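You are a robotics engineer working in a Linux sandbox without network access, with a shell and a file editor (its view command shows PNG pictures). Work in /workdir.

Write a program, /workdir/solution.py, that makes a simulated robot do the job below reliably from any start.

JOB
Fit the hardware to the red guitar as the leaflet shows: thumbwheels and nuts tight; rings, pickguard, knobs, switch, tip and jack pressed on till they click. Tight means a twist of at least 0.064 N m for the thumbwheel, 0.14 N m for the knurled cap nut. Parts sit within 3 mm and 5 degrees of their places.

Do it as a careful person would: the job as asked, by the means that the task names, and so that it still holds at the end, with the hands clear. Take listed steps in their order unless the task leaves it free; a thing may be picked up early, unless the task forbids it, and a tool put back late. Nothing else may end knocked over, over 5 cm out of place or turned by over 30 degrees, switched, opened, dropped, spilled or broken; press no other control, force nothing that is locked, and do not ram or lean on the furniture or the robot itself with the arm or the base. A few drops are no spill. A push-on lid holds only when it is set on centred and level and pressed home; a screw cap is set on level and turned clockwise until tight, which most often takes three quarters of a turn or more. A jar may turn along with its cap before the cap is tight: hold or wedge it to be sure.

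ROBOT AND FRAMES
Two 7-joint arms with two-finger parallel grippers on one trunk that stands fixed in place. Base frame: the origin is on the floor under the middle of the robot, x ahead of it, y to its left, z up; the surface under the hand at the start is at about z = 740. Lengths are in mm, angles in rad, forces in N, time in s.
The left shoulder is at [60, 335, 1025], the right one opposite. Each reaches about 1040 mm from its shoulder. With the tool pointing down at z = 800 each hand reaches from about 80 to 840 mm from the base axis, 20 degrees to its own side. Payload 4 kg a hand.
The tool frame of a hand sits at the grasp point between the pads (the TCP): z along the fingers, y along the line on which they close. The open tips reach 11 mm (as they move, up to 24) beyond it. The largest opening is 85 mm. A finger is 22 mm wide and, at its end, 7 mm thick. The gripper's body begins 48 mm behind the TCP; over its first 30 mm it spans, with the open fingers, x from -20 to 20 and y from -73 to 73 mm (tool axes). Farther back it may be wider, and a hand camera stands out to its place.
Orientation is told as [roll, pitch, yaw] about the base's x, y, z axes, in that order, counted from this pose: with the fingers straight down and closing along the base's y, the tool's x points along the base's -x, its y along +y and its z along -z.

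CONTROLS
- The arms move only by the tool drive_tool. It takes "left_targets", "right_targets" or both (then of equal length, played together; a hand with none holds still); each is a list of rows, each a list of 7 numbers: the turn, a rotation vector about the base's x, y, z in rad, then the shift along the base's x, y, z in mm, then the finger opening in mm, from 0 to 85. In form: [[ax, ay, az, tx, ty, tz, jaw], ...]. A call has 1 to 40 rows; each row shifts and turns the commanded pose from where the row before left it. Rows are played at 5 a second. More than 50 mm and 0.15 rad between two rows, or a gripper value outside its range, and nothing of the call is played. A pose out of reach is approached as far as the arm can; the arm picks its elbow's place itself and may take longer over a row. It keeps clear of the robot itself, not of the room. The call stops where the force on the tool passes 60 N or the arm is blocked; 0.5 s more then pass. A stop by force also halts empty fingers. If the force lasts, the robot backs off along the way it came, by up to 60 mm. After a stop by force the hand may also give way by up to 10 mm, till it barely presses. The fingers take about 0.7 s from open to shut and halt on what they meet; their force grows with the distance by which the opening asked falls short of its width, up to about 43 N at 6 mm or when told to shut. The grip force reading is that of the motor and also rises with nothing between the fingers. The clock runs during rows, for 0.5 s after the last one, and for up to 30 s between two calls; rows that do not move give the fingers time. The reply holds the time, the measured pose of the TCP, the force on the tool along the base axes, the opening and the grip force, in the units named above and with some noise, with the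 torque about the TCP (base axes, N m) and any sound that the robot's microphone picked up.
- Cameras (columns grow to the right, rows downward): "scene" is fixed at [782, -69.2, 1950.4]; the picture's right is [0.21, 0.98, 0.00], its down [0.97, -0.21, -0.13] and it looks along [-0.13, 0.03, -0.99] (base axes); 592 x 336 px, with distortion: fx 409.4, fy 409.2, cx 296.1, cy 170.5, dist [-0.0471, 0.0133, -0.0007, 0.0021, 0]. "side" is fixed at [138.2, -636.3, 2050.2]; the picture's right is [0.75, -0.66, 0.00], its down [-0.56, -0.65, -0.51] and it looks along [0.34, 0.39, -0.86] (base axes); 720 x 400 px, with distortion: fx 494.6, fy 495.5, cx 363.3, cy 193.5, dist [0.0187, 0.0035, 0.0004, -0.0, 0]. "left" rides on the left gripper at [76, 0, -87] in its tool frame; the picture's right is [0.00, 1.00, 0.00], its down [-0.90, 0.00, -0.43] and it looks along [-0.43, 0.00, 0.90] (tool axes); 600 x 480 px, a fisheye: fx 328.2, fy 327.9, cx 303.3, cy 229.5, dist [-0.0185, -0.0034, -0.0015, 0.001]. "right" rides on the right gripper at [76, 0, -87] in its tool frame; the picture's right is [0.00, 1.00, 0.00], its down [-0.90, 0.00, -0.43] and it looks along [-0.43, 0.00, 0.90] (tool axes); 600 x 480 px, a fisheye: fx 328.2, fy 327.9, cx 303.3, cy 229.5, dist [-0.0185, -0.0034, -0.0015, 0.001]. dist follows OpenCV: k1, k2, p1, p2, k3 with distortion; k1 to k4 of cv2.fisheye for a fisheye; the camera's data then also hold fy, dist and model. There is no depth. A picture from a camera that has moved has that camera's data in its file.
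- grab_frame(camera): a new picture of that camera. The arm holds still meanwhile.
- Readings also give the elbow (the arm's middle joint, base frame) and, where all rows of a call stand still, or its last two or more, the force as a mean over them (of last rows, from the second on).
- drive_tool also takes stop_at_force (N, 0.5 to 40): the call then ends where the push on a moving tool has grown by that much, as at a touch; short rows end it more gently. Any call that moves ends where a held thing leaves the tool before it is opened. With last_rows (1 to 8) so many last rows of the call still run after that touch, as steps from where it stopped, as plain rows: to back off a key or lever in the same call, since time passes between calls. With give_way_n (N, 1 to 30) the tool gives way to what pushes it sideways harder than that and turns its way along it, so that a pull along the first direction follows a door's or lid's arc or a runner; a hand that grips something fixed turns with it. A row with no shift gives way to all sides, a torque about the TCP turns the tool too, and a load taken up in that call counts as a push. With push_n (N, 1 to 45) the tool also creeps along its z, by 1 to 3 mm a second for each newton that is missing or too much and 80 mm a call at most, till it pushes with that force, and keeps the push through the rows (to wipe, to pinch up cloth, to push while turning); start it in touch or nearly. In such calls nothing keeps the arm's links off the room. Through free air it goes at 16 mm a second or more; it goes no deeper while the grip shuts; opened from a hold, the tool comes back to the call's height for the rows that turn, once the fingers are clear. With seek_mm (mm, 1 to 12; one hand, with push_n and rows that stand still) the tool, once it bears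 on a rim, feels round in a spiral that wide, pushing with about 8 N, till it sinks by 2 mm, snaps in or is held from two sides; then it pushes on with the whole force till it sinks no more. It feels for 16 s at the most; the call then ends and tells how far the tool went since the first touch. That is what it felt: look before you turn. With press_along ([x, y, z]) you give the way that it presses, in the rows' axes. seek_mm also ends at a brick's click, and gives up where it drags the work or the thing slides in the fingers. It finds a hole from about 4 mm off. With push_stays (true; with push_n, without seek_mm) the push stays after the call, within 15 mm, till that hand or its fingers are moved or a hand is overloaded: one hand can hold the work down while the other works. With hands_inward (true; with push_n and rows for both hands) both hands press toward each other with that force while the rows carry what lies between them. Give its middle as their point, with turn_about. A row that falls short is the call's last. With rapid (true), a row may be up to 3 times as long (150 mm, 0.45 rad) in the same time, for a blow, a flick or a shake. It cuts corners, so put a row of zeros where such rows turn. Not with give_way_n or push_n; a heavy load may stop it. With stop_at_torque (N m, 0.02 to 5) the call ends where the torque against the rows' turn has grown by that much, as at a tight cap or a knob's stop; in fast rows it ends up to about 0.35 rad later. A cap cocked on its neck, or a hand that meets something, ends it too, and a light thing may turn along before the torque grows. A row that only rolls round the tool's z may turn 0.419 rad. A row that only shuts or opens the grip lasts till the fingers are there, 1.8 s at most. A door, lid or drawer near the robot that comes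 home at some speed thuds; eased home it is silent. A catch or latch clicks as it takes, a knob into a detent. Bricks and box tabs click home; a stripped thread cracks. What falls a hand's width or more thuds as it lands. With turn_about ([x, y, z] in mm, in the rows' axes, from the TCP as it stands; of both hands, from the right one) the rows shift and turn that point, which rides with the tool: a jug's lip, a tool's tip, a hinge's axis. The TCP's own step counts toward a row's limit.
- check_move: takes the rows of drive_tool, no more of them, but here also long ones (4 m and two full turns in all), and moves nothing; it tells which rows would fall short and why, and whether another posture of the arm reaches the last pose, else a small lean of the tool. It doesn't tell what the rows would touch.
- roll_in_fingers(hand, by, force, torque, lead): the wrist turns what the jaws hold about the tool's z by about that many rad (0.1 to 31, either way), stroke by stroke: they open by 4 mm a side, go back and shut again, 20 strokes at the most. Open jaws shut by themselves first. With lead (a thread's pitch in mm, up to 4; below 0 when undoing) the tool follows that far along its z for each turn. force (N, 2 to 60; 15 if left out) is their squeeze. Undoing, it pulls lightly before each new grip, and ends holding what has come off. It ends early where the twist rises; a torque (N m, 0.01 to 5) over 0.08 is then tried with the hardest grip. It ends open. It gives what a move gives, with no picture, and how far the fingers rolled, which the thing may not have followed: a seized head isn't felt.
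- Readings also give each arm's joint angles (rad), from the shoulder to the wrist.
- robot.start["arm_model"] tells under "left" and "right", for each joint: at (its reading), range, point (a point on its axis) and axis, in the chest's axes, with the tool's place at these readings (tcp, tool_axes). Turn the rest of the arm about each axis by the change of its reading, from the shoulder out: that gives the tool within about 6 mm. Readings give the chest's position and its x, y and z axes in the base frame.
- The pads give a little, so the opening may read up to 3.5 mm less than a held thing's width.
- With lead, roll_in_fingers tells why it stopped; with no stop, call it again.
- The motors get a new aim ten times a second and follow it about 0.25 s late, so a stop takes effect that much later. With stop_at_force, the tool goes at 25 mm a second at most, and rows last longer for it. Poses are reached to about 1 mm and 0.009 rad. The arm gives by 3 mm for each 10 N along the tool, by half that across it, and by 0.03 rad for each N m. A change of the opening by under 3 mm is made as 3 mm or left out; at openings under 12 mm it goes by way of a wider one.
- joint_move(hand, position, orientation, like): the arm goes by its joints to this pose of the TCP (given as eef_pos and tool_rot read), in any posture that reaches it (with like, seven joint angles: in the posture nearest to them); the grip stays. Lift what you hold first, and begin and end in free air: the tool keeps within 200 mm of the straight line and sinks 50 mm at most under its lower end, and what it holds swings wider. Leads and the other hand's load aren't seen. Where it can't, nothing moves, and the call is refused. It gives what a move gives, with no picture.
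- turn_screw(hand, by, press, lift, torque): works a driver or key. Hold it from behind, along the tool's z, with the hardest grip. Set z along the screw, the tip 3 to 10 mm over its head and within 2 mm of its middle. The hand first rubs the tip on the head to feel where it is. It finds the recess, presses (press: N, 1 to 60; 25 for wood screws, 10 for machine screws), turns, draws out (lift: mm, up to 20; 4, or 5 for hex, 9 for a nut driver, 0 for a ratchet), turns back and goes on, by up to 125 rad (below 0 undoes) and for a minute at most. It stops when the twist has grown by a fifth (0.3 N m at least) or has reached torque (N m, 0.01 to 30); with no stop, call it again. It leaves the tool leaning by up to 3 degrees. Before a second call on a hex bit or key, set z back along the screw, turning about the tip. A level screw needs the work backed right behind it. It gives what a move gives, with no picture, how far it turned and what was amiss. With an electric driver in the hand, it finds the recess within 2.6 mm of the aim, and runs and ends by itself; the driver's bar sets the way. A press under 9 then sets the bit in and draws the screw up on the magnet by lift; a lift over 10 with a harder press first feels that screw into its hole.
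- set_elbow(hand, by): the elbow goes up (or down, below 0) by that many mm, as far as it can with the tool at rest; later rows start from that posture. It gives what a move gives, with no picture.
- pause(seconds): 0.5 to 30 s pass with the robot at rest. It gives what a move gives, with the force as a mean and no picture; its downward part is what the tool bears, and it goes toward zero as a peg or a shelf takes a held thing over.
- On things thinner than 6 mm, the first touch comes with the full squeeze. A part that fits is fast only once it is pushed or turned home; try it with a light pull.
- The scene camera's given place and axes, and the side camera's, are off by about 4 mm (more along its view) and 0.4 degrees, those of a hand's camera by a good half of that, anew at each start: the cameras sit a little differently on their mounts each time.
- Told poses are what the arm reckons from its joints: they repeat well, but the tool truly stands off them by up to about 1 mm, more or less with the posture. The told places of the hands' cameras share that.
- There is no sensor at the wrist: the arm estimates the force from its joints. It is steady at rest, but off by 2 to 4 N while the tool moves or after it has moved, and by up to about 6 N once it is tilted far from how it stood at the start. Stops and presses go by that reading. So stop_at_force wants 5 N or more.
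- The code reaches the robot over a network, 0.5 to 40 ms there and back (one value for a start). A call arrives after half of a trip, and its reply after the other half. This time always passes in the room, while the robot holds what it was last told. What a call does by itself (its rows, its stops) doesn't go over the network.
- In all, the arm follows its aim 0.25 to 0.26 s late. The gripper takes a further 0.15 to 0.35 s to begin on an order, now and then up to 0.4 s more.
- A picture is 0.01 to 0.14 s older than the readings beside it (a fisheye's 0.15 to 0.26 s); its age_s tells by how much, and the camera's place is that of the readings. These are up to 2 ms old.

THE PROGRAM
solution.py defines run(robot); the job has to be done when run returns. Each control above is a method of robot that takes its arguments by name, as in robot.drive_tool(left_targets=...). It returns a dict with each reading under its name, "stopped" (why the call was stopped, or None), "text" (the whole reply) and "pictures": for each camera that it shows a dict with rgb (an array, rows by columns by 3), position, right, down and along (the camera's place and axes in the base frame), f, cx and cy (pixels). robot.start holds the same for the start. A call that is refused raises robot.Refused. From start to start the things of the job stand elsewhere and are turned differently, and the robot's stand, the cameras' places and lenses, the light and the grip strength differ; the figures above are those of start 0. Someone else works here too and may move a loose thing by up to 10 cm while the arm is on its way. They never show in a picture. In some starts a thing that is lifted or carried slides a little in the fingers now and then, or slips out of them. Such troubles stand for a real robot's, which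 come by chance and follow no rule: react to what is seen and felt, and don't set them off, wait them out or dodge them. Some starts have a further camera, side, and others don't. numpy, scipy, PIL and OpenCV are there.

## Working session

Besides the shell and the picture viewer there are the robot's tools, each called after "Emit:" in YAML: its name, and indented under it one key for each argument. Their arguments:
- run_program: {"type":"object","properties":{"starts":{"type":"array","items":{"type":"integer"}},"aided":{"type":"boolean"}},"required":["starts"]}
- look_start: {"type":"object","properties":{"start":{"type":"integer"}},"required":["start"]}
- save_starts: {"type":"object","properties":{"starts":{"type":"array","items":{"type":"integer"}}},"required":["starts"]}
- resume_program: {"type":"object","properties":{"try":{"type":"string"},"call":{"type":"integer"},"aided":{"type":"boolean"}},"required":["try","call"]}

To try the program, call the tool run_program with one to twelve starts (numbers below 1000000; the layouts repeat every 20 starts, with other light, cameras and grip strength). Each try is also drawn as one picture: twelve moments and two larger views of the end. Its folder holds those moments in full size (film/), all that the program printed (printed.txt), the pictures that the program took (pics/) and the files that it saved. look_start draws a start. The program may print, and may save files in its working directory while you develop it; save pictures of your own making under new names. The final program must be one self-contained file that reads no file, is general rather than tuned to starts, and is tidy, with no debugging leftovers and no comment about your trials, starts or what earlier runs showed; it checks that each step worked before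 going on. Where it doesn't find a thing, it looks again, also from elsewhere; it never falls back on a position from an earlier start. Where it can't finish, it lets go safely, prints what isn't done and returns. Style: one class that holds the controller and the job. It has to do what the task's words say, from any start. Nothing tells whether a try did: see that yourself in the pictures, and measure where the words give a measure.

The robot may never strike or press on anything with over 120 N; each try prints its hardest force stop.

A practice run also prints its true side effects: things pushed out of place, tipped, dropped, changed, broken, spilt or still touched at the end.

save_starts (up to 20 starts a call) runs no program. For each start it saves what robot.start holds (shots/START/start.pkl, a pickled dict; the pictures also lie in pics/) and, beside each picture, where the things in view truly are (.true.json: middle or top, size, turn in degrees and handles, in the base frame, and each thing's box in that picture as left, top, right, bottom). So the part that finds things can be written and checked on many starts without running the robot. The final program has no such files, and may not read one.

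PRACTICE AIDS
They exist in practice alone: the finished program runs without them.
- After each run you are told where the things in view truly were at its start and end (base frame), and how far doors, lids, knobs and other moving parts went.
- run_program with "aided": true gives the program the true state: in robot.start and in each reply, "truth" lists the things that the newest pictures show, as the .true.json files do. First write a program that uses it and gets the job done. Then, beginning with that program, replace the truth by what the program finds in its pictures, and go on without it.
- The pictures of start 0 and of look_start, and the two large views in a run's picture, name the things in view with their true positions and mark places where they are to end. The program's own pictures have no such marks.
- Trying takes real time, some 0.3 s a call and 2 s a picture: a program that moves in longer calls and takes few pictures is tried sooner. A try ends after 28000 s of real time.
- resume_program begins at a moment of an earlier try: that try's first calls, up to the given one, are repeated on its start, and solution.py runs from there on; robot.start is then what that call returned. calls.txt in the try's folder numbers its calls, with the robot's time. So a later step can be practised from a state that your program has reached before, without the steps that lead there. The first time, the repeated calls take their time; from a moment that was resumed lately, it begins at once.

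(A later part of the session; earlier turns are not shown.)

```bash
cd /workdir && ls -la . src && wc -l src/*.py
```

```text
.:
total 188
drwxr-xr-x  8 agent agent  4096 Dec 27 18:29 .
drwxr-xr-x 22 root  root   4096 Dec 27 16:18 ..
-rw-r--r--  1 agent agent  3054 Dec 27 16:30 base.py
-rw-r--r--  1 agent agent  3172 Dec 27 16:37 cal1.py
-rw-r--r--  1 agent agent  5329 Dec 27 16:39 cal2.py
-rw-r--r--  1 agent agent  1085 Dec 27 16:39 cal3.py
-rw-r--r--  1 agent agent   587 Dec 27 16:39 cal4.py
-rw-r--r--  1 agent agent   985 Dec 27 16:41 cal5.py
-rw-r--r--  1 agent agent   773 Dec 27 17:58 cal6.py
-rw-r--r--  1 agent agent  1777 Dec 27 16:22 cam.py
-rw-r--r--  1 agent agent   457 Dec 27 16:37 corr13.pkl
-rw-r--r--  1 agent agent  1535 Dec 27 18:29 dev.py
-rw-r--r--  1 agent agent   405 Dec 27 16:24 mont.py
-rw-r--r--  1 agent agent   726 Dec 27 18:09 o1.py
-rw-r--r--  1 agent agent  1056 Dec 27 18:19 o10.py
-rw-r--r--  1 agent agent  1130 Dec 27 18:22 o11.py
-rw-r--r--  1 agent agent   663 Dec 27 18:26 o12.py
-rw-r--r--  1 agent agent  2468 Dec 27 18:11 o2.py
-rw-r--r--  1 agent agent   552 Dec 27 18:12 o3.py
-rw-r--r--  1 agent agent   543 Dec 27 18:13 o4.py
-rw-r--r--  1 agent agent  1058 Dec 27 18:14 o5.py
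-rw-r--r--  1 agent agent   402 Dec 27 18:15 o6.py
-rw-r--r--  1 agent agent  1727 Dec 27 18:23 o7.py
-rw-r--r--  1 agent agent   796 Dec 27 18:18 o8.py
-rw-r--r--  1 agent agent   838 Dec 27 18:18 o9.py
drwxr-xr-x  2 agent agent  4096 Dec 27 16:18 pics
-rw-r--r--  1 agent agent   614 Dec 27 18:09 prep.py
drwxr-xr-x 39 agent agent  4096 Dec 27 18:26 runs
drwxr-xr-x 22 agent agent  4096 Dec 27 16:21 shots
-rw-r--r--  1 agent agent 34913 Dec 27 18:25 solution.py
drwxr-xr-x  2 agent agent  4096 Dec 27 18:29 src
drwxr-xr-x  3 agent agent  4096 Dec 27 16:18 start0
-rw-r--r--  1 agent agent  1856 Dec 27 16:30 t1.py
-rw-r--r--  1 agent agent  7232 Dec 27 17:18 t2.py
-rw-r--r--  1 agent agent  1190 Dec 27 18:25 t3.py
drwxr-xr-x  2 agent agent  4096 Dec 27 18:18 v

src:
total 76
drwxr-xr-x 2 agent agent  4096 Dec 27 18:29 .
drwxr-xr-x 8 agent agent  4096 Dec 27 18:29 ..
-rw-r--r-- 1 agent agent  8282 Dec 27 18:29 a_geom.py
-rw-r--r-- 1 agent agent  7548 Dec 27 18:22 b_see.py
-rw-r--r-- 1 agent agent  9777 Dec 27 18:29 c_parts.py
-rw-r--r-- 1 agent agent  3531 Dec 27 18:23 ca_tint.py
-rw-r--r-- 1 agent agent 14575 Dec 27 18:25 cb_find.py
-rw-r--r-- 1 agent agent  2794 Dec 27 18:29 d_arm.py
-rw-r--r-- 1 agent agent 12216 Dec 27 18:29 e_plan.py
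  205 src/a_geom.py
  140 src/b_see.py
  186 src/c_parts.py
   64 src/ca_tint.py
  272 src/cb_find.py
   53 src/d_arm.py
  221 src/e_plan.py
 1141 total
```

```bash
cd /workdir && cat src/a_geom.py src/b_see.py
```

```text
"""Fits the hardware to the red guitar, step by step as its leaflet shows.

Lengths are in mm and angles in rad; poses are 4 x 4 matrices in the base frame.
Every thing is a small model of prisms whose edges are fitted to the hand cameras' pictures.
"""
from functools import lru_cache
from types import SimpleNamespace

import cv2
import numpy as np
from scipy.spatial.transform import Rotation

PI = np.pi
UP = np.array([0.0, 0.0, 1.0])
POINTING_DOWN = np.diag([-1.0, 1.0, -1.0])
SIDE = {"left": 1, "right": -1}


# Poses

def turn(vector):
    return cv2.Rodrigues(np.asarray(vector, float))[0]


def turn_of(matrix):
    return Rotation.from_matrix(matrix[:3, :3]).as_rotvec()


def frame(place=(0, 0, 0), axes=None):
    pose = np.eye(4)
    pose[:3, 3] = place
    if axes is not None:
        pose[:3, :3] = axes
    return pose


def level(x, y, z, yaw=0.0):
    return frame((x, y, z), turn((0, 0, yaw)))


def inverse(pose):
    return frame(-pose[:3, :3].T @ pose[:3, 3], pose[:3, :3].T)


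def carry(pose, points):
    return np.asarray(points, float) @ pose[:3, :3].T + pose[:3, 3]


def shifted(pose, by):
    return frame(pose[:3, 3] + by, pose[:3, :3])


def length(vector):
    return float(np.linalg.norm(vector))


def unit(vectors):
    return vectors / np.maximum(np.linalg.norm(vectors, axis=-1, keepdims=True), 1e-9)


def wrap(angle):
    return (angle + PI) % (2 * PI) - PI


def yaw_of(pose):
    return np.arctan2(pose[1, 0] - pose[0, 1], pose[0, 0] + pose[1, 1])


def tilt_of(pose):
    return float(np.arccos(np.clip(pose[2, 2], -1, 1)))


def tool(place, yaw=0.0, pitch=0.0):
    """A hand's pose with a level closing line; a positive pitch points the fingers away from its camera."""
    return frame(place, turn((0, 0, yaw)) @ turn((0, -pitch, 0)) @ POINTING_DOWN)


def least_turn(start, end):
    """The smallest turn, as a vector, that takes one direction to another."""
    axis = np.cross(start, end)
    return unit(axis) * np.arctan2(length(axis), np.dot(start, end))


# Models

def circle(diameter, x=0.0, y=0.0, corners=24):
    angles = np.arange(corners) * 2 * PI / corners
    return np.c_[x + diameter / 2 * np.cos(angles), y + diameter / 2 * np.sin(angles)]


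def rounded(corners, radii):
    """A convex outline, counterclockwise, with its corners rounded."""
    corners = np.array(corners, float)
    points = []
    for i, radius in enumerate(np.broadcast_to(radii, len(corners))):
        before, after = unit(corners[i] - corners[i - 1]), unit(corners[(i + 1) % len(corners)] - corners[i])
        bend = np.arccos(before @ after)
        centre = corners[i] + unit(after - before) * radius / np.cos(bend / 2)
        steps = 1 if radius == 0 else 3 if radius < 4 else 6
        angles = np.arctan2(-before[0], before[1]) + np.linspace(0, bend, steps)
        points += list(centre + radius * np.c_[np.cos(angles), np.sin(angles)])
    return np.array(points)


def oblong(wide, long, x=0.0, y=0.0, radii=0.0):
    return rounded(np.array([(1, -1), (1, 1), (-1, 1), (-1, -1)]) * (wide / 2, long / 2) + (x, y), radii)


def prism(outline, low, high, paint=None, bevel=(0, 0), hole=None, at=None):
    """A convex solid along z, its low and high edges rounded by bevel, perhaps with a hole through it."""
    at = np.eye(4) if at is None else at
    way = unit(np.roll(outline, -1, 0) - outline)
    sides = np.c_[way[:, 1], -way[:, 0], np.zeros(len(way))]
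    normals = np.vstack([sides, UP, -UP]) @ at[:3, :3].T
    offsets = np.r_[np.sum(sides[:, :2] * outline, 1), high, -low] + normals @ at[:3, 3]
    corners = carry(at, np.vstack([np.c_[outline, np.full(len(outline), z)] for z in (low, high)]))
    middle = (corners.min(0) + corners.max(0)) / 2
    return SimpleNamespace(
        outline=outline, low=low, high=high, paint=paint, bevel=bevel, at=at, sides=sides, normals=normals,
        offsets=offsets, corners=corners, middle=middle, radius=np.linalg.norm(corners - middle, axis=1).max(),
        hole=None if hole is None else prism(hole, low - 1, high + 1, at=at))


def along_outline(outline, spacing):
    """Evenly spread points on an outline, with the number of the side that each lies on."""
    sides = np.roll(outline, -1, 0) - outline
    ends = np.r_[0, np.cumsum(np.linalg.norm(sides, axis=1))]
    count = max(10, round(ends[-1] / spacing))
    way = (np.arange(count) + 0.5) * ends[-1] / count
    side = np.searchsorted(ends, way) - 1
    return outline[side] + sides[side] * ((way - ends[side]) / np.diff(ends)[side])[:, None], side


def edge_points(solid, spacing, outward=1):
    """Rows of place, direction, the two faces' normals, sharpness and bevel for points on a prism's edges."""
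    rows = []
    sides = solid.sides * outward
    points, side = along_outline(solid.outline, spacing)
    for z, face, bevel in zip((solid.low, solid.high), (-UP, UP), solid.bevel):
        rows += [np.r_[p, z, -sides[i, 1], sides[i, 0], 0, sides[i], face, bevel < 2, bevel]
                 for p, i in zip(points, side)]
    low, high = solid.low + solid.bevel[0], solid.high - solid.bevel[1]
    count = round((high - low) / spacing)
    for z in low + (np.arange(count) + 0.5) * (high - low) / max(count, 1):
        rows += [np.r_[p, z, UP, sides[i], sides[i - 1], sides[i] @ sides[i - 1] < 0.3, 0]
                 for i, p in enumerate(solid.outline)]
    return moved_edges(np.array(rows), solid.at)


def moved_edges(rows, pose):
    directions = (rows[:, 3:12].reshape(-1, 3) @ pose[:3, :3].T).reshape(-1, 9)
    return np.c_[carry(pose, rows[:, :3]), directions, rows[:, 12:]]


def model(solids, marks=(), spacing=2.0):
    """Solids and flat marks (outline, height, facing, paint) with points on all their edges."""
    rows = [edge_points(s, spacing) for s in solids] + [edge_points(s.hole, spacing, -1) for s in solids if s.hole]
    skin = np.vstack([s.corners for s in solids] + [edge_points(s, 2 * spacing)[:, :3] for s in solids])
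    for outline, z, facing, _ in marks:
        points, side = along_outline(outline, spacing)
        way = unit(np.roll(outline, -1, 0) - outline)
        rows.append(np.array([np.r_[p, z, way[i], 0, facing * UP, facing * UP, 1, 0]
                              for p, i in zip(points, side)]))
    return bounded(solids, [prism(o, z - 0.1, z + 0.1, paint) for o, z, _, paint in marks if paint],
                   np.vstack(rows), skin)


def bounded(solids, marks, edges, skin):
    middle = (edges[:, :3].min(0) + edges[:, :3].max(0)) / 2
    return SimpleNamespace(solids=solids, marks=marks, edges=edges, skin=skin, middle=middle,
                           radius=np.linalg.norm(skin - middle, axis=1).max())


def joined(placed):
    """One model made of several, each given with its pose."""
    def moved(solid, pose):
        return prism(solid.outline, solid.low, solid.high, solid.paint, solid.bevel,
                     solid.hole and solid.hole.outline, pose @ solid.at)

    return bounded([moved(s, pose) for shape, pose in placed for s in shape.solids], [],
                   np.vstack([moved_edges(shape.edges, pose) for shape, pose in placed]),
                   np.vstack([carry(pose, shape.skin) for shape, pose in placed]))


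def span(solid, eye, rays):
    """How far along each ray it enters and leaves a convex solid."""
    rate = rays @ solid.normals.T
    far = (solid.offsets - solid.normals @ eye) / np.where(np.abs(rate) < 1e-9, 1e-9, rate)
    return np.where(rate < -1e-9, far, -np.inf).max(1), np.where(rate < -1e-9, np.inf, far).min(1)


def cast(solids, eye, rays):
    """For rays from an eye, the distance to the first solid met and that solid's number (-1 for none)."""
    depth, which = np.full(len(rays), np.inf), np.full(len(rays), -1)
    for number, solid in enumerate(solids):
        to = solid.middle - eye
        near = np.flatnonzero(to @ to - (rays @ to) ** 2 < solid.radius ** 2)
        if len(near):
            enter, leave = span(solid, eye, rays[near])
            if solid.hole:
                first, last = span(solid.hole, eye, rays[near])
                enter = np.where((first <= enter) & (last > enter), last, enter)
            hit = (enter < leave - 0.05) & (enter > 0) & (enter < depth[near])
            depth[near[hit]], which[near[hit]] = enter[hit], number
    return depth, which


# Pictures

def project(view, points):
    x, y, z = carry(view.into, points).T
    k = view.dist
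    if view.fisheye:
        off = np.hypot(x, y)
        angle = np.arctan2(off, z)
        scale = angle * np.polyval([k[3], k[2], k[1], k[0], 1], angle ** 2) / np.maximum(off, 1e-9)
        flat = np.c_[x * scale, y * scale]
    else:
        x, y = x / np.maximum(z, 1), y / np.maximum(z, 1)
        off = np.minimum(x * x + y * y, 1.5)
        scale = np.polyval([k[4], k[1], k[0], 1], off)
        flat = np.c_[x * scale + 2 * k[2] * x * y + k[3] * (off + 2 * x * x),
                     y * scale + 2 * k[3] * x * y + k[2] * (off + 2 * y * y)]
    return flat * view.focal + view.centre


def rays_of(view, pixels):
    """Directions in the base frame of a hand camera's pixels."""
    flat = (np.asarray(pixels, float) - view.centre) / view.focal
    off = np.maximum(np.linalg.norm(flat, axis=1), 1e-9)
    angle, k = off, view.dist
    for _ in range(5):
        angle = off / np.polyval([k[3], k[2], k[1], k[0], 1], angle ** 2)
    return np.c_[flat * (np.sin(angle) / off)[:, None], np.cos(angle)] @ view.pose[:3, :3].T


def on_height(view, pixels, z):
    rays, eye = rays_of(view, pixels), view.pose[:3, 3]
    return eye + rays * ((z - eye[2]) / np.minimum(rays[:, 2], -1e-3))[:, None]


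def sample(image, pixels, smooth=True):
    """An image's values at an array of pixels; nought outside it."""
    flat = np.clip(pixels, -1e4, 1e4).astype(np.float32).reshape(-1, 2)
    padded = np.vstack([flat, np.zeros((-len(flat) % 256 or 256, 2), np.float32)]).reshape(-1, 256, 2)
    values = cv2.remap(image, padded, None, cv2.INTER_LINEAR if smooth else cv2.INTER_NEAREST)
    return values.reshape(-1, *image.shape[2:])[:len(flat)].reshape(*pixels.shape[:-1], *image.shape[2:])


def make_view(picture, correction=None):
    pose = frame(picture["position"], Rotation.from_matrix(
        np.array([picture["right"], picture["down"], picture["along"]]).T).as_matrix())
    view = SimpleNamespace(
        told=pose, image=cv2.GaussianBlur(picture["rgb"].astype(np.float32), (0, 0), 0.6),
        fisheye=picture.get("model") == "fisheye", dist=np.r_[picture.get("dist", ()), np.zeros(5)],
        focal=np.array([picture["f"], picture.get("fy", picture["f"])]),
        centre=np.array([picture["cx"], picture["cy"]]), clear=np.ones(picture["rgb"].shape[:2], np.uint8))
    place_view(view, pose if correction is None else pose @ correction)
    return view


def place_view(view, pose):
    view.pose, view.into = pose, inverse(pose)


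def visible_edges(shape, pose, view, others=()):
    """The numbers and places of a model's edge points that a view can show, and which lie on a contour."""
    eye = carry(inverse(pose), view.pose[:3, 3])
    rows = shape.edges
    to_eye = eye - rows[:, :3]
    first, second = np.sum(rows[:, 6:9] * to_eye, 1), np.sum(rows[:, 9:12] * to_eye, 1)
    contour = (first > 0) != (second > 0)
    index = np.flatnonzero(contour | ((first > 0) & (rows[:, 12] > 0)))
    far = np.linalg.norm(to_eye[index], axis=1)
    rays = -to_eye[index] / far[:, None]
    free = cast(shape.solids, eye, rays)[0] > far - 0.7
    for other, at in others:
        into = inverse(at) @ pose
        free &= cast(other.solids, carry(into, eye), rays @ into[:3, :3].T)[0] > far - 0.7
    index = index[free]
    rows, contour = rows[index], contour[index]
    shares = np.where(contour[:, None], np.abs(np.c_[second[index], first[index]]), 1)
    bulge = unit(shares[:, :1] * rows[:, 6:9] + shares[:, 1:] * rows[:, 9:12]) - rows[:, 6:9] - rows[:, 9:12]
    return index, carry(pose, rows[:, :3] + rows[:, 13:] * bulge), contour


def seek_edges(shape, pose, view, reach, others=()):
    """Looks across each visible model edge, up to reach pixels, for the picture's edge."""
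    index, points, contour = visible_edges(shape, pose, view, others)
    pixels = project(view, points)
    moves = np.stack([project(view, points + 0.1 * axis) - pixels for axis in np.eye(3)], -1) / 0.1
    way = np.einsum("nij,nj->ni", moves, shape.edges[index, 3:6] @ pose[:3, :3].T)
    across = unit(way)[:, ::-1] * (1, -1)
    outward = np.einsum("nij,nj->ni", moves, (shape.edges[index, 6:9] + shape.edges[index, 9:12]) @ pose[:3, :3].T)
    across *= np.where(np.sum(across * outward, 1) < 0, 1, -1)[:, None]
    steps = np.arange(-reach - 1.5, reach + 1.6, 0.5)
    lines = pixels[:, None] + across[:, None] * steps[:, None]
    keep = sample(view.clear, pixels, False) > 0
    colours = sample(view.image, lines[keep])
    change = np.linalg.norm(colours[:, 4:] - colours[:, :-4], axis=2)
    clear = sample(view.clear, lines[keep], False)
    before, here, after = change[:, :-2], change[:, 1:-1], change[:, 2:]
    peak = (here >= before) & (here > after) & (here > 7) & (clear[:, 3:-3] > 0)
    merit = peak * here / (here + 25)
    outside = np.maximum.accumulate(peak * np.clip(here / 20 - 0.5, 0, 1), axis=1)
    merit[:, 1:] *= 1 - 0.6 * outside[:, :-1] * contour[keep, None]
    merit *= np.exp(-0.7 * (steps[3:-3] / reach) ** 2)
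    rows, best = np.arange(len(merit)), merit.argmax(1)
    before, here, after = before[rows, best], here[rows, best], after[rows, best]
    offset = steps[3:-3][best] + 0.25 * np.clip((before - after) / np.minimum(before - 2 * here + after, -1e-6), -1, 1)
    mark = np.all(shape.edges[index, 6:9] == shape.edges[index, 9:12], 1)
    trust = np.where(mark & (reach > 3) & bool(shape.marks), 0.05, 1)
    return SimpleNamespace(
        index=index[keep], contour=contour[keep], points=points[keep], pixels=pixels[keep], across=across[keep],
        slope=np.einsum("ni,nij->nj", across[keep], moves[keep]), offset=offset,
        found=peak[rows, best] * here ** 2 / (here ** 2 + 22 ** 2),
        mark=mark[keep], worth=(np.where(contour | (shape.edges[index, 13] == 0), 1, 0.25) * trust)[keep])


def fit(shape, pose, views, spread, reaches=(6, 4, 3, 2, 2), others=(), expected=None):
    """Moves a model till its edges lie on the pictures' edges.

    spread says how far the pose may lie from the expected one: three turns and three shifts along the
    base's axes, or their 6 x 6 covariance. Returns the pose and the share of the edges that were found."""
    expected = pose if expected is None else expected
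    spread = np.asarray(spread, float)
    firmness = np.linalg.inv(spread) if spread.ndim == 2 else np.diag(spread ** -2.0)
    share = 0.0
    for reach in reaches:
        sought = [seek_edges(shape, pose, view, reach, others) for view in views]
        points, slope, offset, found, worth = (np.concatenate([getattr(edges, name) for edges in sought])
                                               for name in ("points", "slope", "offset", "found", "worth"))
        if len(points) < 8:
            return pose, 0.0
        middle = carry(pose, shape.middle)
        rate = np.c_[np.cross(points - middle, slope), slope]
        astray = np.r_[turn_of(pose @ inverse(expected)), middle - carry(expected, shape.middle)]
        step = np.zeros(6)
        for width in (reach, reach / 2, reach / 3, reach / 3):
            trust = 0.5 * found * worth / (1 + ((offset - rate @ step) / width) ** 2) ** 2
            step = np.linalg.solve(rate.T @ (rate * trust[:, None]) + firmness,
                                   rate.T @ (trust * offset) - firmness @ astray)
        pose = frame(middle + step[3:], turn(step[:3])) @ frame(-middle) @ pose
        share = float(np.average(found * np.exp(-0.5 * ((offset - rate @ step) / 0.8) ** 2), weights=worth))
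    return pose, share
```

```bash
cd /workdir && cat src/c_parts.py src/ca_tint.py
```

```text
# The things of the job. A part's frame stands in the middle of its underside. The guitar's lies on its top,
# with x toward the tail and y toward the long horn.

TABLE = 740.0
BOARD = 8.0
BODY = 44.0


def disc(diameter, low, high, paint, bevel=(0, 0), x=0.0, y=0.0):
    return prism(circle(diameter, x, y, 24 if diameter > 8 else 12), low, high, paint, bevel)


def dot(diameter, z, paint, x=0.0, y=0.0, facing=1):
    return circle(diameter, x, y, 12), z, facing, paint


def pickup_model(wide, paint, rows):
    return model([prism(oblong(wide - 0.4, 69.5, radii=1.5), 0, 30, paint, (1.2, 1.2))],
                 [dot(4.8, 30.2, "steel", x, 10.2 * (i - 2.5)) for x in rows for i in range(6)], 2.5)


def bores(diameter, top, places):
    return [dot(diameter, z, "bore", 0, y, facing) for y in places for z, facing in ((top, 1), (0, -1))]


SHAPES = {
    "thumbwheel": model([disc(17.8, 0, 8, "steel", (0.8, 0.8))], bores(5.4, 8, [0]), 1.5),
    "saddle bridge": model(
        [prism(oblong(13.6, 89.6), 0, 10.4, "gold")]
        + [prism(oblong(6, 8, 0, 10 * (i - 2.5)), 10.4, 13.6, "steel", (0, 0.7)) for i in range(6)],
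        bores(5.9, 10.4, (-37, 37))),
    "tailpiece bar": model(
        [prism(oblong(18.8, 105.6), 0, 12, "gold"), prism(oblong(17, 57, radii=1.5), 12, 16.5, "gold", (0, 1.5))],
        bores(7.1, 12, (-41, 41))),
    "cap nut": model([disc(20.8, 0, 14, "gold", (0.5, 1.2))], [dot(6.5, 0, "bore", facing=-1)], 1.5),
    "twin-coil pickup": pickup_model(38, "black", (-9, 9)),
    "slim pickup": pickup_model(18, "cream", (0,)),
    "covered pickup": pickup_model(38, "gold", (-9, 9)),
    "pickup ring": model(
        [prism(oblong(47, 90, radii=1), 0, 7.5, "cream", hole=oblong(39.4, 71.5))],
        [dot(3.9, 7.5, "gold", x, y) for x in (-18.2, 18.2) for y in (-40.7, 40.7)], 2.5),
    "pickguard": model(
        [prism(rounded([(-51.2, 17), (-59.2, -11.8), (-41.2, -32.6), (30, -32.6), (56.1, -6), (56.2, 17)],
                       (2, 5, 12, 15, 5, 2)), 9, 11.5, "cream")] + [disc(14, 0, 9, "cream", x=x) for x in (-36.5, 36.5)],
        [dot(6, 11.5, "gold", x) for x in (-36.5, 36.5)], 2.5),
    "control plate": model(
        [prism(oblong(149.4, 31.6, radii=(15.7, 15.7, 7.4, 7.4)), 14, 17, "gold")]
        + [disc(d, low, high, paint, x=x) for x in (-50, 0, 50)
           for d, low, high, paint in ((23, 0, 14, "mirror"), (12.3, 17, 20, "steel"), (6, 20, 32.5, "steel"))],
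        spacing=2.5),
    "control knob": model([disc(21.6, 0, 17, "black", (0.5, 1.5))],
                          [dot(14, 17.3, "gold"), dot(6.5, 0, "bore", facing=-1)], 1.5),
    "jack": model([disc(18.4, 0, 16, "mirror"), disc(29.8, 16, 18.3, "gold"), disc(16.8, 18.3, 27.4, "gold")],
                  [dot(5.8, 27.4, "bore")], 1.5),
    "switch": model([disc(20.4, 0, 16, "mirror"), disc(33.9, 16, 19, "cream"), disc(15.6, 19, 28, "gold"),
                     disc(4, 28, 39, "steel", (0, 0.7))], spacing=1.5),
    "switch tip": model([disc(12.6, 0, 20, "orange", (0.3, 3.5))], [dot(4.6, 0, "bore", facing=-1)], 1.2),
}


def grip(width, across, low, high, middle=0.0, above=-np.inf):
    """Faces to hold a part by: across its x (0) or y (1) or round (None), with the pads no lower than above."""
    patch = np.array([(0.0, middle, z) for z in np.linspace(low, high, 9)])
    if across is not None:
        patch = np.vstack([patch + along * np.eye(3)[1 - across] for along in (-7, 0, 7)])
    return SimpleNamespace(width=width, across=across, patch=patch, middle=patch.mean(0), above=above)


def kind(count, repeats, lies, tips, *grips):
    """repeats is the turn after which a part looks the same, lies the tilts at which it may have fallen over.

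    It is fitted with the first of its grips, the fingertips as high above its underside as tips says."""
    return SimpleNamespace(count=count, repeats=repeats, lies=(0,) + lies, tips=tips, grips=grips)


ANY_WAY = (PI / 2, PI)
BY_ENDS = grip(69.5, 1, 2, 28)
KINDS = {
    "thumbwheel": kind(2, 0, (PI / 2,), 1.7, grip(17.8, None, 0.5, 7.5)),
    "saddle bridge": kind(1, PI, ANY_WAY, 2.5, grip(13.6, 0, 0, 10.4)),
    "tailpiece bar": kind(1, PI, ANY_WAY, 2.5, grip(18.8, 0, 0, 12)),
    "cap nut": kind(2, 0, ANY_WAY, 6.5, grip(20.8, None, 0.5, 13)),
    "twin-coil pickup": kind(1, PI, ANY_WAY, 20.5, grip(37.6, 0, 10, 29), BY_ENDS),
    "slim pickup": kind(1, PI, ANY_WAY, 20.5, grip(17.6, 0, 10, 29), BY_ENDS),
    "covered pickup": kind(1, PI, ANY_WAY, 20.5, grip(37.6, 0, 10, 29), BY_ENDS),
    "pickup ring": kind(2, PI, (PI,), 1.7, grip(47, 0, 0, 7.5)),
    "pickguard": kind(1, 2 * PI, (PI,), 5, grip(49.6, 1, 9, 11.5, -7.8)),
    "control plate": kind(1, 2 * PI, (), 12, grip(31.6, 1, 14, 17), grip(6, None, 21, 32, above=21)),
    "control knob": kind(3, 0, ANY_WAY, 5, grip(21.6, None, 0.5, 15.5)),
    "jack": kind(1, 0, (1.23, 2.19, PI), 19.7, grip(16.8, None, 19, 27.4, above=19.3), grip(29.8, None, 16, 18.3)),
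    "switch": kind(1, 0, (1.17, 2.21), 20.4, grip(15.6, None, 20, 28, above=20), grip(33.9, None, 16, 19)),
    "switch tip": kind(1, 0, ANY_WAY, 6, grip(12.6, None, 3, 17)),
}

CAVITIES = {
    "covered pickup": oblong(39.2, 71.2, -90, 0, 1.9),
    "slim pickup": oblong(19.2, 71.2, -35, 0, 1.9),
    "twin-coil pickup": oblong(39.2, 71.2, 20, 0, 1.9),
    "control plate": oblong(125.1, 25.2, 88, -111, (12.5, 12.5, 6.2, 6.2)),
    "switch": oblong(21.6, 21.6, -130, 92, (10.7, 10.7, 5.2, 5.2)),
    "jack": oblong(19.6, 19.6, 170, -40, (9.7, 9.7, 5.2, 5.2)),
}
NECK_POCKET = oblong(64, 62, -147, 0)
POSTS = [disc(d, 0, high, "gold", (0, 1), x, side * y)
         for d, high, x, y in ((5.1, 22.8, 70, 37), (5.9, 20, 116, 41)) for side in (1, -1)]
PEGS = [disc(4.8, 0, 6, "gold", (0, 0.7), x, -77) for x in (-109, -36)]
GUITAR_OUTLINE = np.array([
    (-208, 92), (-203, 108), (-185, 120), (-160, 129), (-130, 132), (-100, 129), (-65, 119), (-35, 114), (-5, 119),
    (20, 132), (50, 149), (80, 158), (105, 159), (135, 150), (160, 132), (182, 101), (196, 60), (204, 10),
    (204, -30), (199, -70), (187, -107), (165, -137), (135, -155), (100, -160), (70, -156), (40, -145), (0, -127),
    (-40, -118), (-80, -123), (-120, -128), (-150, -124), (-168, -112), (-173, -95), (-166, -73), (-156, -52),
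    (-170, -30), (-172, 28), (-173, 53), (-183, 63), (-200, 75)], float)


def guitar_model(covered=()):
    """The edges of the bare body that stay in sight while the named parts cover their cavities."""
    return model(POSTS + PEGS, [(outline, 0, 1, None) for name, outline in CAVITIES.items() if name not in covered], 2.5)


# The gripper, in the tool frame

SIDEWAYS = frame(axes=[[1, 0, 0], [0, 0, -1], [0, 1, 0]])
EDGEWAYS = frame(axes=[[0, 0, 1], [1, 0, 0], [0, 1, 0]])


def fingertip(opening):
    """How far the fingers reach beyond the tool's centre point at an opening."""
    return np.sqrt(56.8 ** 2 - (opening / 2 - 5.5) ** 2) - 32


def pads(opening):
    outline = oblong(22, 37.5, 0, fingertip(opening) - 18.75, (0, 5, 5, 0))
    return [prism(outline, y, y + 6.55, "black", at=SIDEWAYS) for y in (opening / 2, -opening / 2 - 6.55)]


def linkage(opening):
    """Solids that enclose the gripper behind its pads."""
    y, z = opening / 2, fingertip(opening)
    profiles = [
        (8, [(y + 6, z - 5), (y + 10, z - 6), (y + 14, z - 14), (y + 15, z - 40), (y + 6, z - 40)]),
        (14, [(y + 1, z - 38), (y + 9, z - 37), (y + 30, z - 43), (y + 34, z - 52), (y + 1, z - 52)]),
        (20, [(y + 3, z - 53), (y + 15, z - 53), (22, -77), (6, -77)]),
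        (14, [(y + 20, z - 45), (y + 33, z - 46), (74, z - 72), (72, -95), (20, -95)]),
    ]
    solids = [prism(oblong(62, 84), -80, -64), prism(circle(90, corners=12), -150, -80)]
    for half, profile in profiles:
        for side in (1, -1):
            outline = cv2.convexHull((np.array(profile) * (side, 1)).astype(np.float32))[:, 0].astype(float)
            solids.append(prism(outline, -half, half, at=EDGEWAYS))
    return solids


def gripper_shade(view, hand_pose, opening):
    """Marks the pixels of a hand camera's view that neither the gripper nor the picture's rim spoils."""
    rows, columns = view.clear.shape
    clear = np.zeros((rows, columns), np.uint8)
    cv2.circle(clear, tuple(int(c) for c in view.centre), int(view.focal[0] * 0.99), 1, -1)
    cv2.rectangle(clear, (0, 0), (columns - 1, rows - 1), 0, 3)
    for solid in pads(opening) + linkage(opening):
        rim = along_outline(solid.outline, 3)[0]
        points = np.vstack([carry(solid.at, np.c_[rim, np.full(len(rim), z)])
                            for z in np.linspace(solid.low, solid.high, 5)] + [solid.corners])
        points = carry(hand_pose, points)
        points = points[carry(view.into, points)[:, 2] > 3]
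        if len(points):
            cv2.fillConvexPoly(clear, cv2.convexHull(np.round(project(view, points)).astype(np.int32)), 0)
    view.clear = cv2.erode(clear, np.ones((5, 5), np.uint8))


def camera_mount(views, told, opening):
    """Where a hand's camera truly sits, from the finger pads in several of its pictures."""
    view = SimpleNamespace(**vars(views[0]))
    view.image = np.median([v.image for v in views], 0).astype(np.float32)
    view.clear = np.ones_like(view.clear)
    place_view(view, told)
    shape = model(pads(opening), spacing=1.5)
    shape.edges[:, 12] = 0
    shape.edges = shape.edges[shape.edges[:, 2] > fingertip(opening) - 34]
    lever = np.eye(6)
    lever[3:, :3] = np.cross(told[:3, 3] - shape.middle, np.eye(3)).T
    spread = lever @ np.diag(np.repeat([0.004, 3.0], 3) ** 2) @ lever.T
    error, share = max((fit(shape, frame((x, y, 0)), [view, view], spread, (8, 5, 3, 2, 2), expected=np.eye(4))
                        for x in (-4, 0, 4) for y in (-3, 0, 3)), key=lambda result: result[1])
    return inverse(error) @ told, share


# Colours, as the logarithms of red over green, of blue over green and of green, counted from the table's.
# Each tint is a chain of colours, from shade to glare, with the tolerance around it.

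TINTS = {
    "table": ([(0.0, 0.0, -1.1), (0.0, 0.0, 0.22), (0.07, 0.04, 0.36)], (0.04, 0.04, 0.1)),
    "wood": ([(0.4, -0.14, -0.9), (0.37, -0.1, -0.15), (0.33, -0.05, 0.05), (0.3, -0.02, 0.1)], (0.032, 0.05, 0.1)),
    "red": ([(1.2, 0.14, -1.7), (1.45, 0.14, -1.3), (0.9, 0.14, -0.7), (0.55, 0.14, -0.22), (0.42, 0.14, 0.0)],
            (0.06, 0.06, 0.2)),
    "gold": ([(0.55, -0.9, -0.9), (0.38, -0.6, -0.3), (0.2, -0.55, -0.4), (0.33, -0.55, 0.15), (0.22, -0.2, 0.3),
              (0.2, 0.12, 0.4)], (0.08, 0.15, 0.2)),
    "black": ([(0.3, 0.0, -1.6), (0.15, 0.05, -1.4), (0.22, 0.11, -0.9), (0.21, 0.13, -0.45)], (0.08, 0.08, 0.2)),
    "steel": ([(0.21, 0.11, -0.5), (0.21, 0.12, 0.45)], (0.07, 0.07, 0.15)),
    "cream": ([(0.27, -0.09, -0.25), (0.25, -0.05, 0.15), (0.21, 0.12, 0.45), (0.21, 0.1, 0.1)], (0.05, 0.07, 0.12)),
    "mirror": ([(0.05, 0.0, -0.7), (0.22, 0.08, -0.6), (0.21, 0.12, 0.45)], (0.1, 0.1, 0.2)),
    "bore": ([(0.3, 0.0, -1.6), (0.22, 0.1, -0.5), (0.5, -0.8, -1.2), (0.35, -0.5, -0.5)], (0.1, 0.15, 0.2)),
    "orange": ([(0.75, -0.9, -0.9), (0.58, -0.85, -0.25), (0.54, -0.55, 0.05), (0.3, -0.3, 0.15)], (0.08, 0.17, 0.2)),
}
GLARE = (0.21, 0.12, 0.42)
PAINTS = list(TINTS) + ["thing", "raised"]
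TINT_LOW, TINT_STEP, TINT_STEPS = np.array([-0.5, -1.4, -2.2]), np.array([0.0125, 0.02, 0.1]), (170, 100, 32)


def tint_table():
    """For every colour, how well it suits each paint; "thing" is whatever isn't table, board or guitar."""
    colours = TINT_LOW + TINT_STEP * (np.indices(TINT_STEPS).reshape(3, -1).T + 0.5)
    suits = []
    for chain, tolerance in TINTS.values():
        points, chain = colours / tolerance, np.divide(chain, tolerance)
        off = np.inf
        for start, way in zip(chain, np.diff(chain, axis=0)):
            along = np.clip((points - start) @ way / (way @ way), 0, 1)
            off = np.minimum(off, np.sum((points - start - along[:, None] * way) ** 2, 1))
        suits.append(np.exp(-0.5 * off))
    suits = np.array(suits).T
    ground = suits[:, :3] / (suits[:, :3].sum(1) + 0.4 * suits[:, 3:].max(1) + 0.03)[:, None]
    thing = 1 - ground.sum(1, keepdims=True)
    table = np.c_[ground, thing * np.sqrt(suits[:, 3:]), thing, thing[:, 0] + ground[:, 2]]
    return np.round(255 * table).astype(np.uint8).T.reshape(len(PAINTS), -1)


TINT_TABLE = tint_table()


def read_tints(view):
    """Gives each pixel of a view its place in the table of tints."""
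    red, green, blue = np.moveaxis(np.log(view.image + 12), -1, 0)
    colours = np.dstack([red - green, blue - green, green])
    table = (view.clear > 0) & (colours[..., 0] < -0.1) & (colours[..., 1] < 0.02) & (green > 4.3)
    colours -= np.median(colours[table], 0) if table.sum() > 1500 else (-0.2, -0.14, 5.25)
    colours[view.image.min(2) > 232] = GLARE
    steps = np.clip((colours - TINT_LOW) / TINT_STEP, 0, np.subtract(TINT_STEPS, 1)).astype(int)
    view.tints = np.ravel_multi_index(np.moveaxis(steps, -1, 0), TINT_STEPS).astype(np.float32)
    view.tints[view.clear == 0] = 0


def tints_at(view, points):
    """The places in the table of tints of what a view shows at some points; nought where it shows nothing."""
    return sample(view.tints, project(view, points), False).astype(int)


def suit(paint, tints):
    return TINT_TABLE[PAINTS.index(paint)][tints] / np.float32(255)
```

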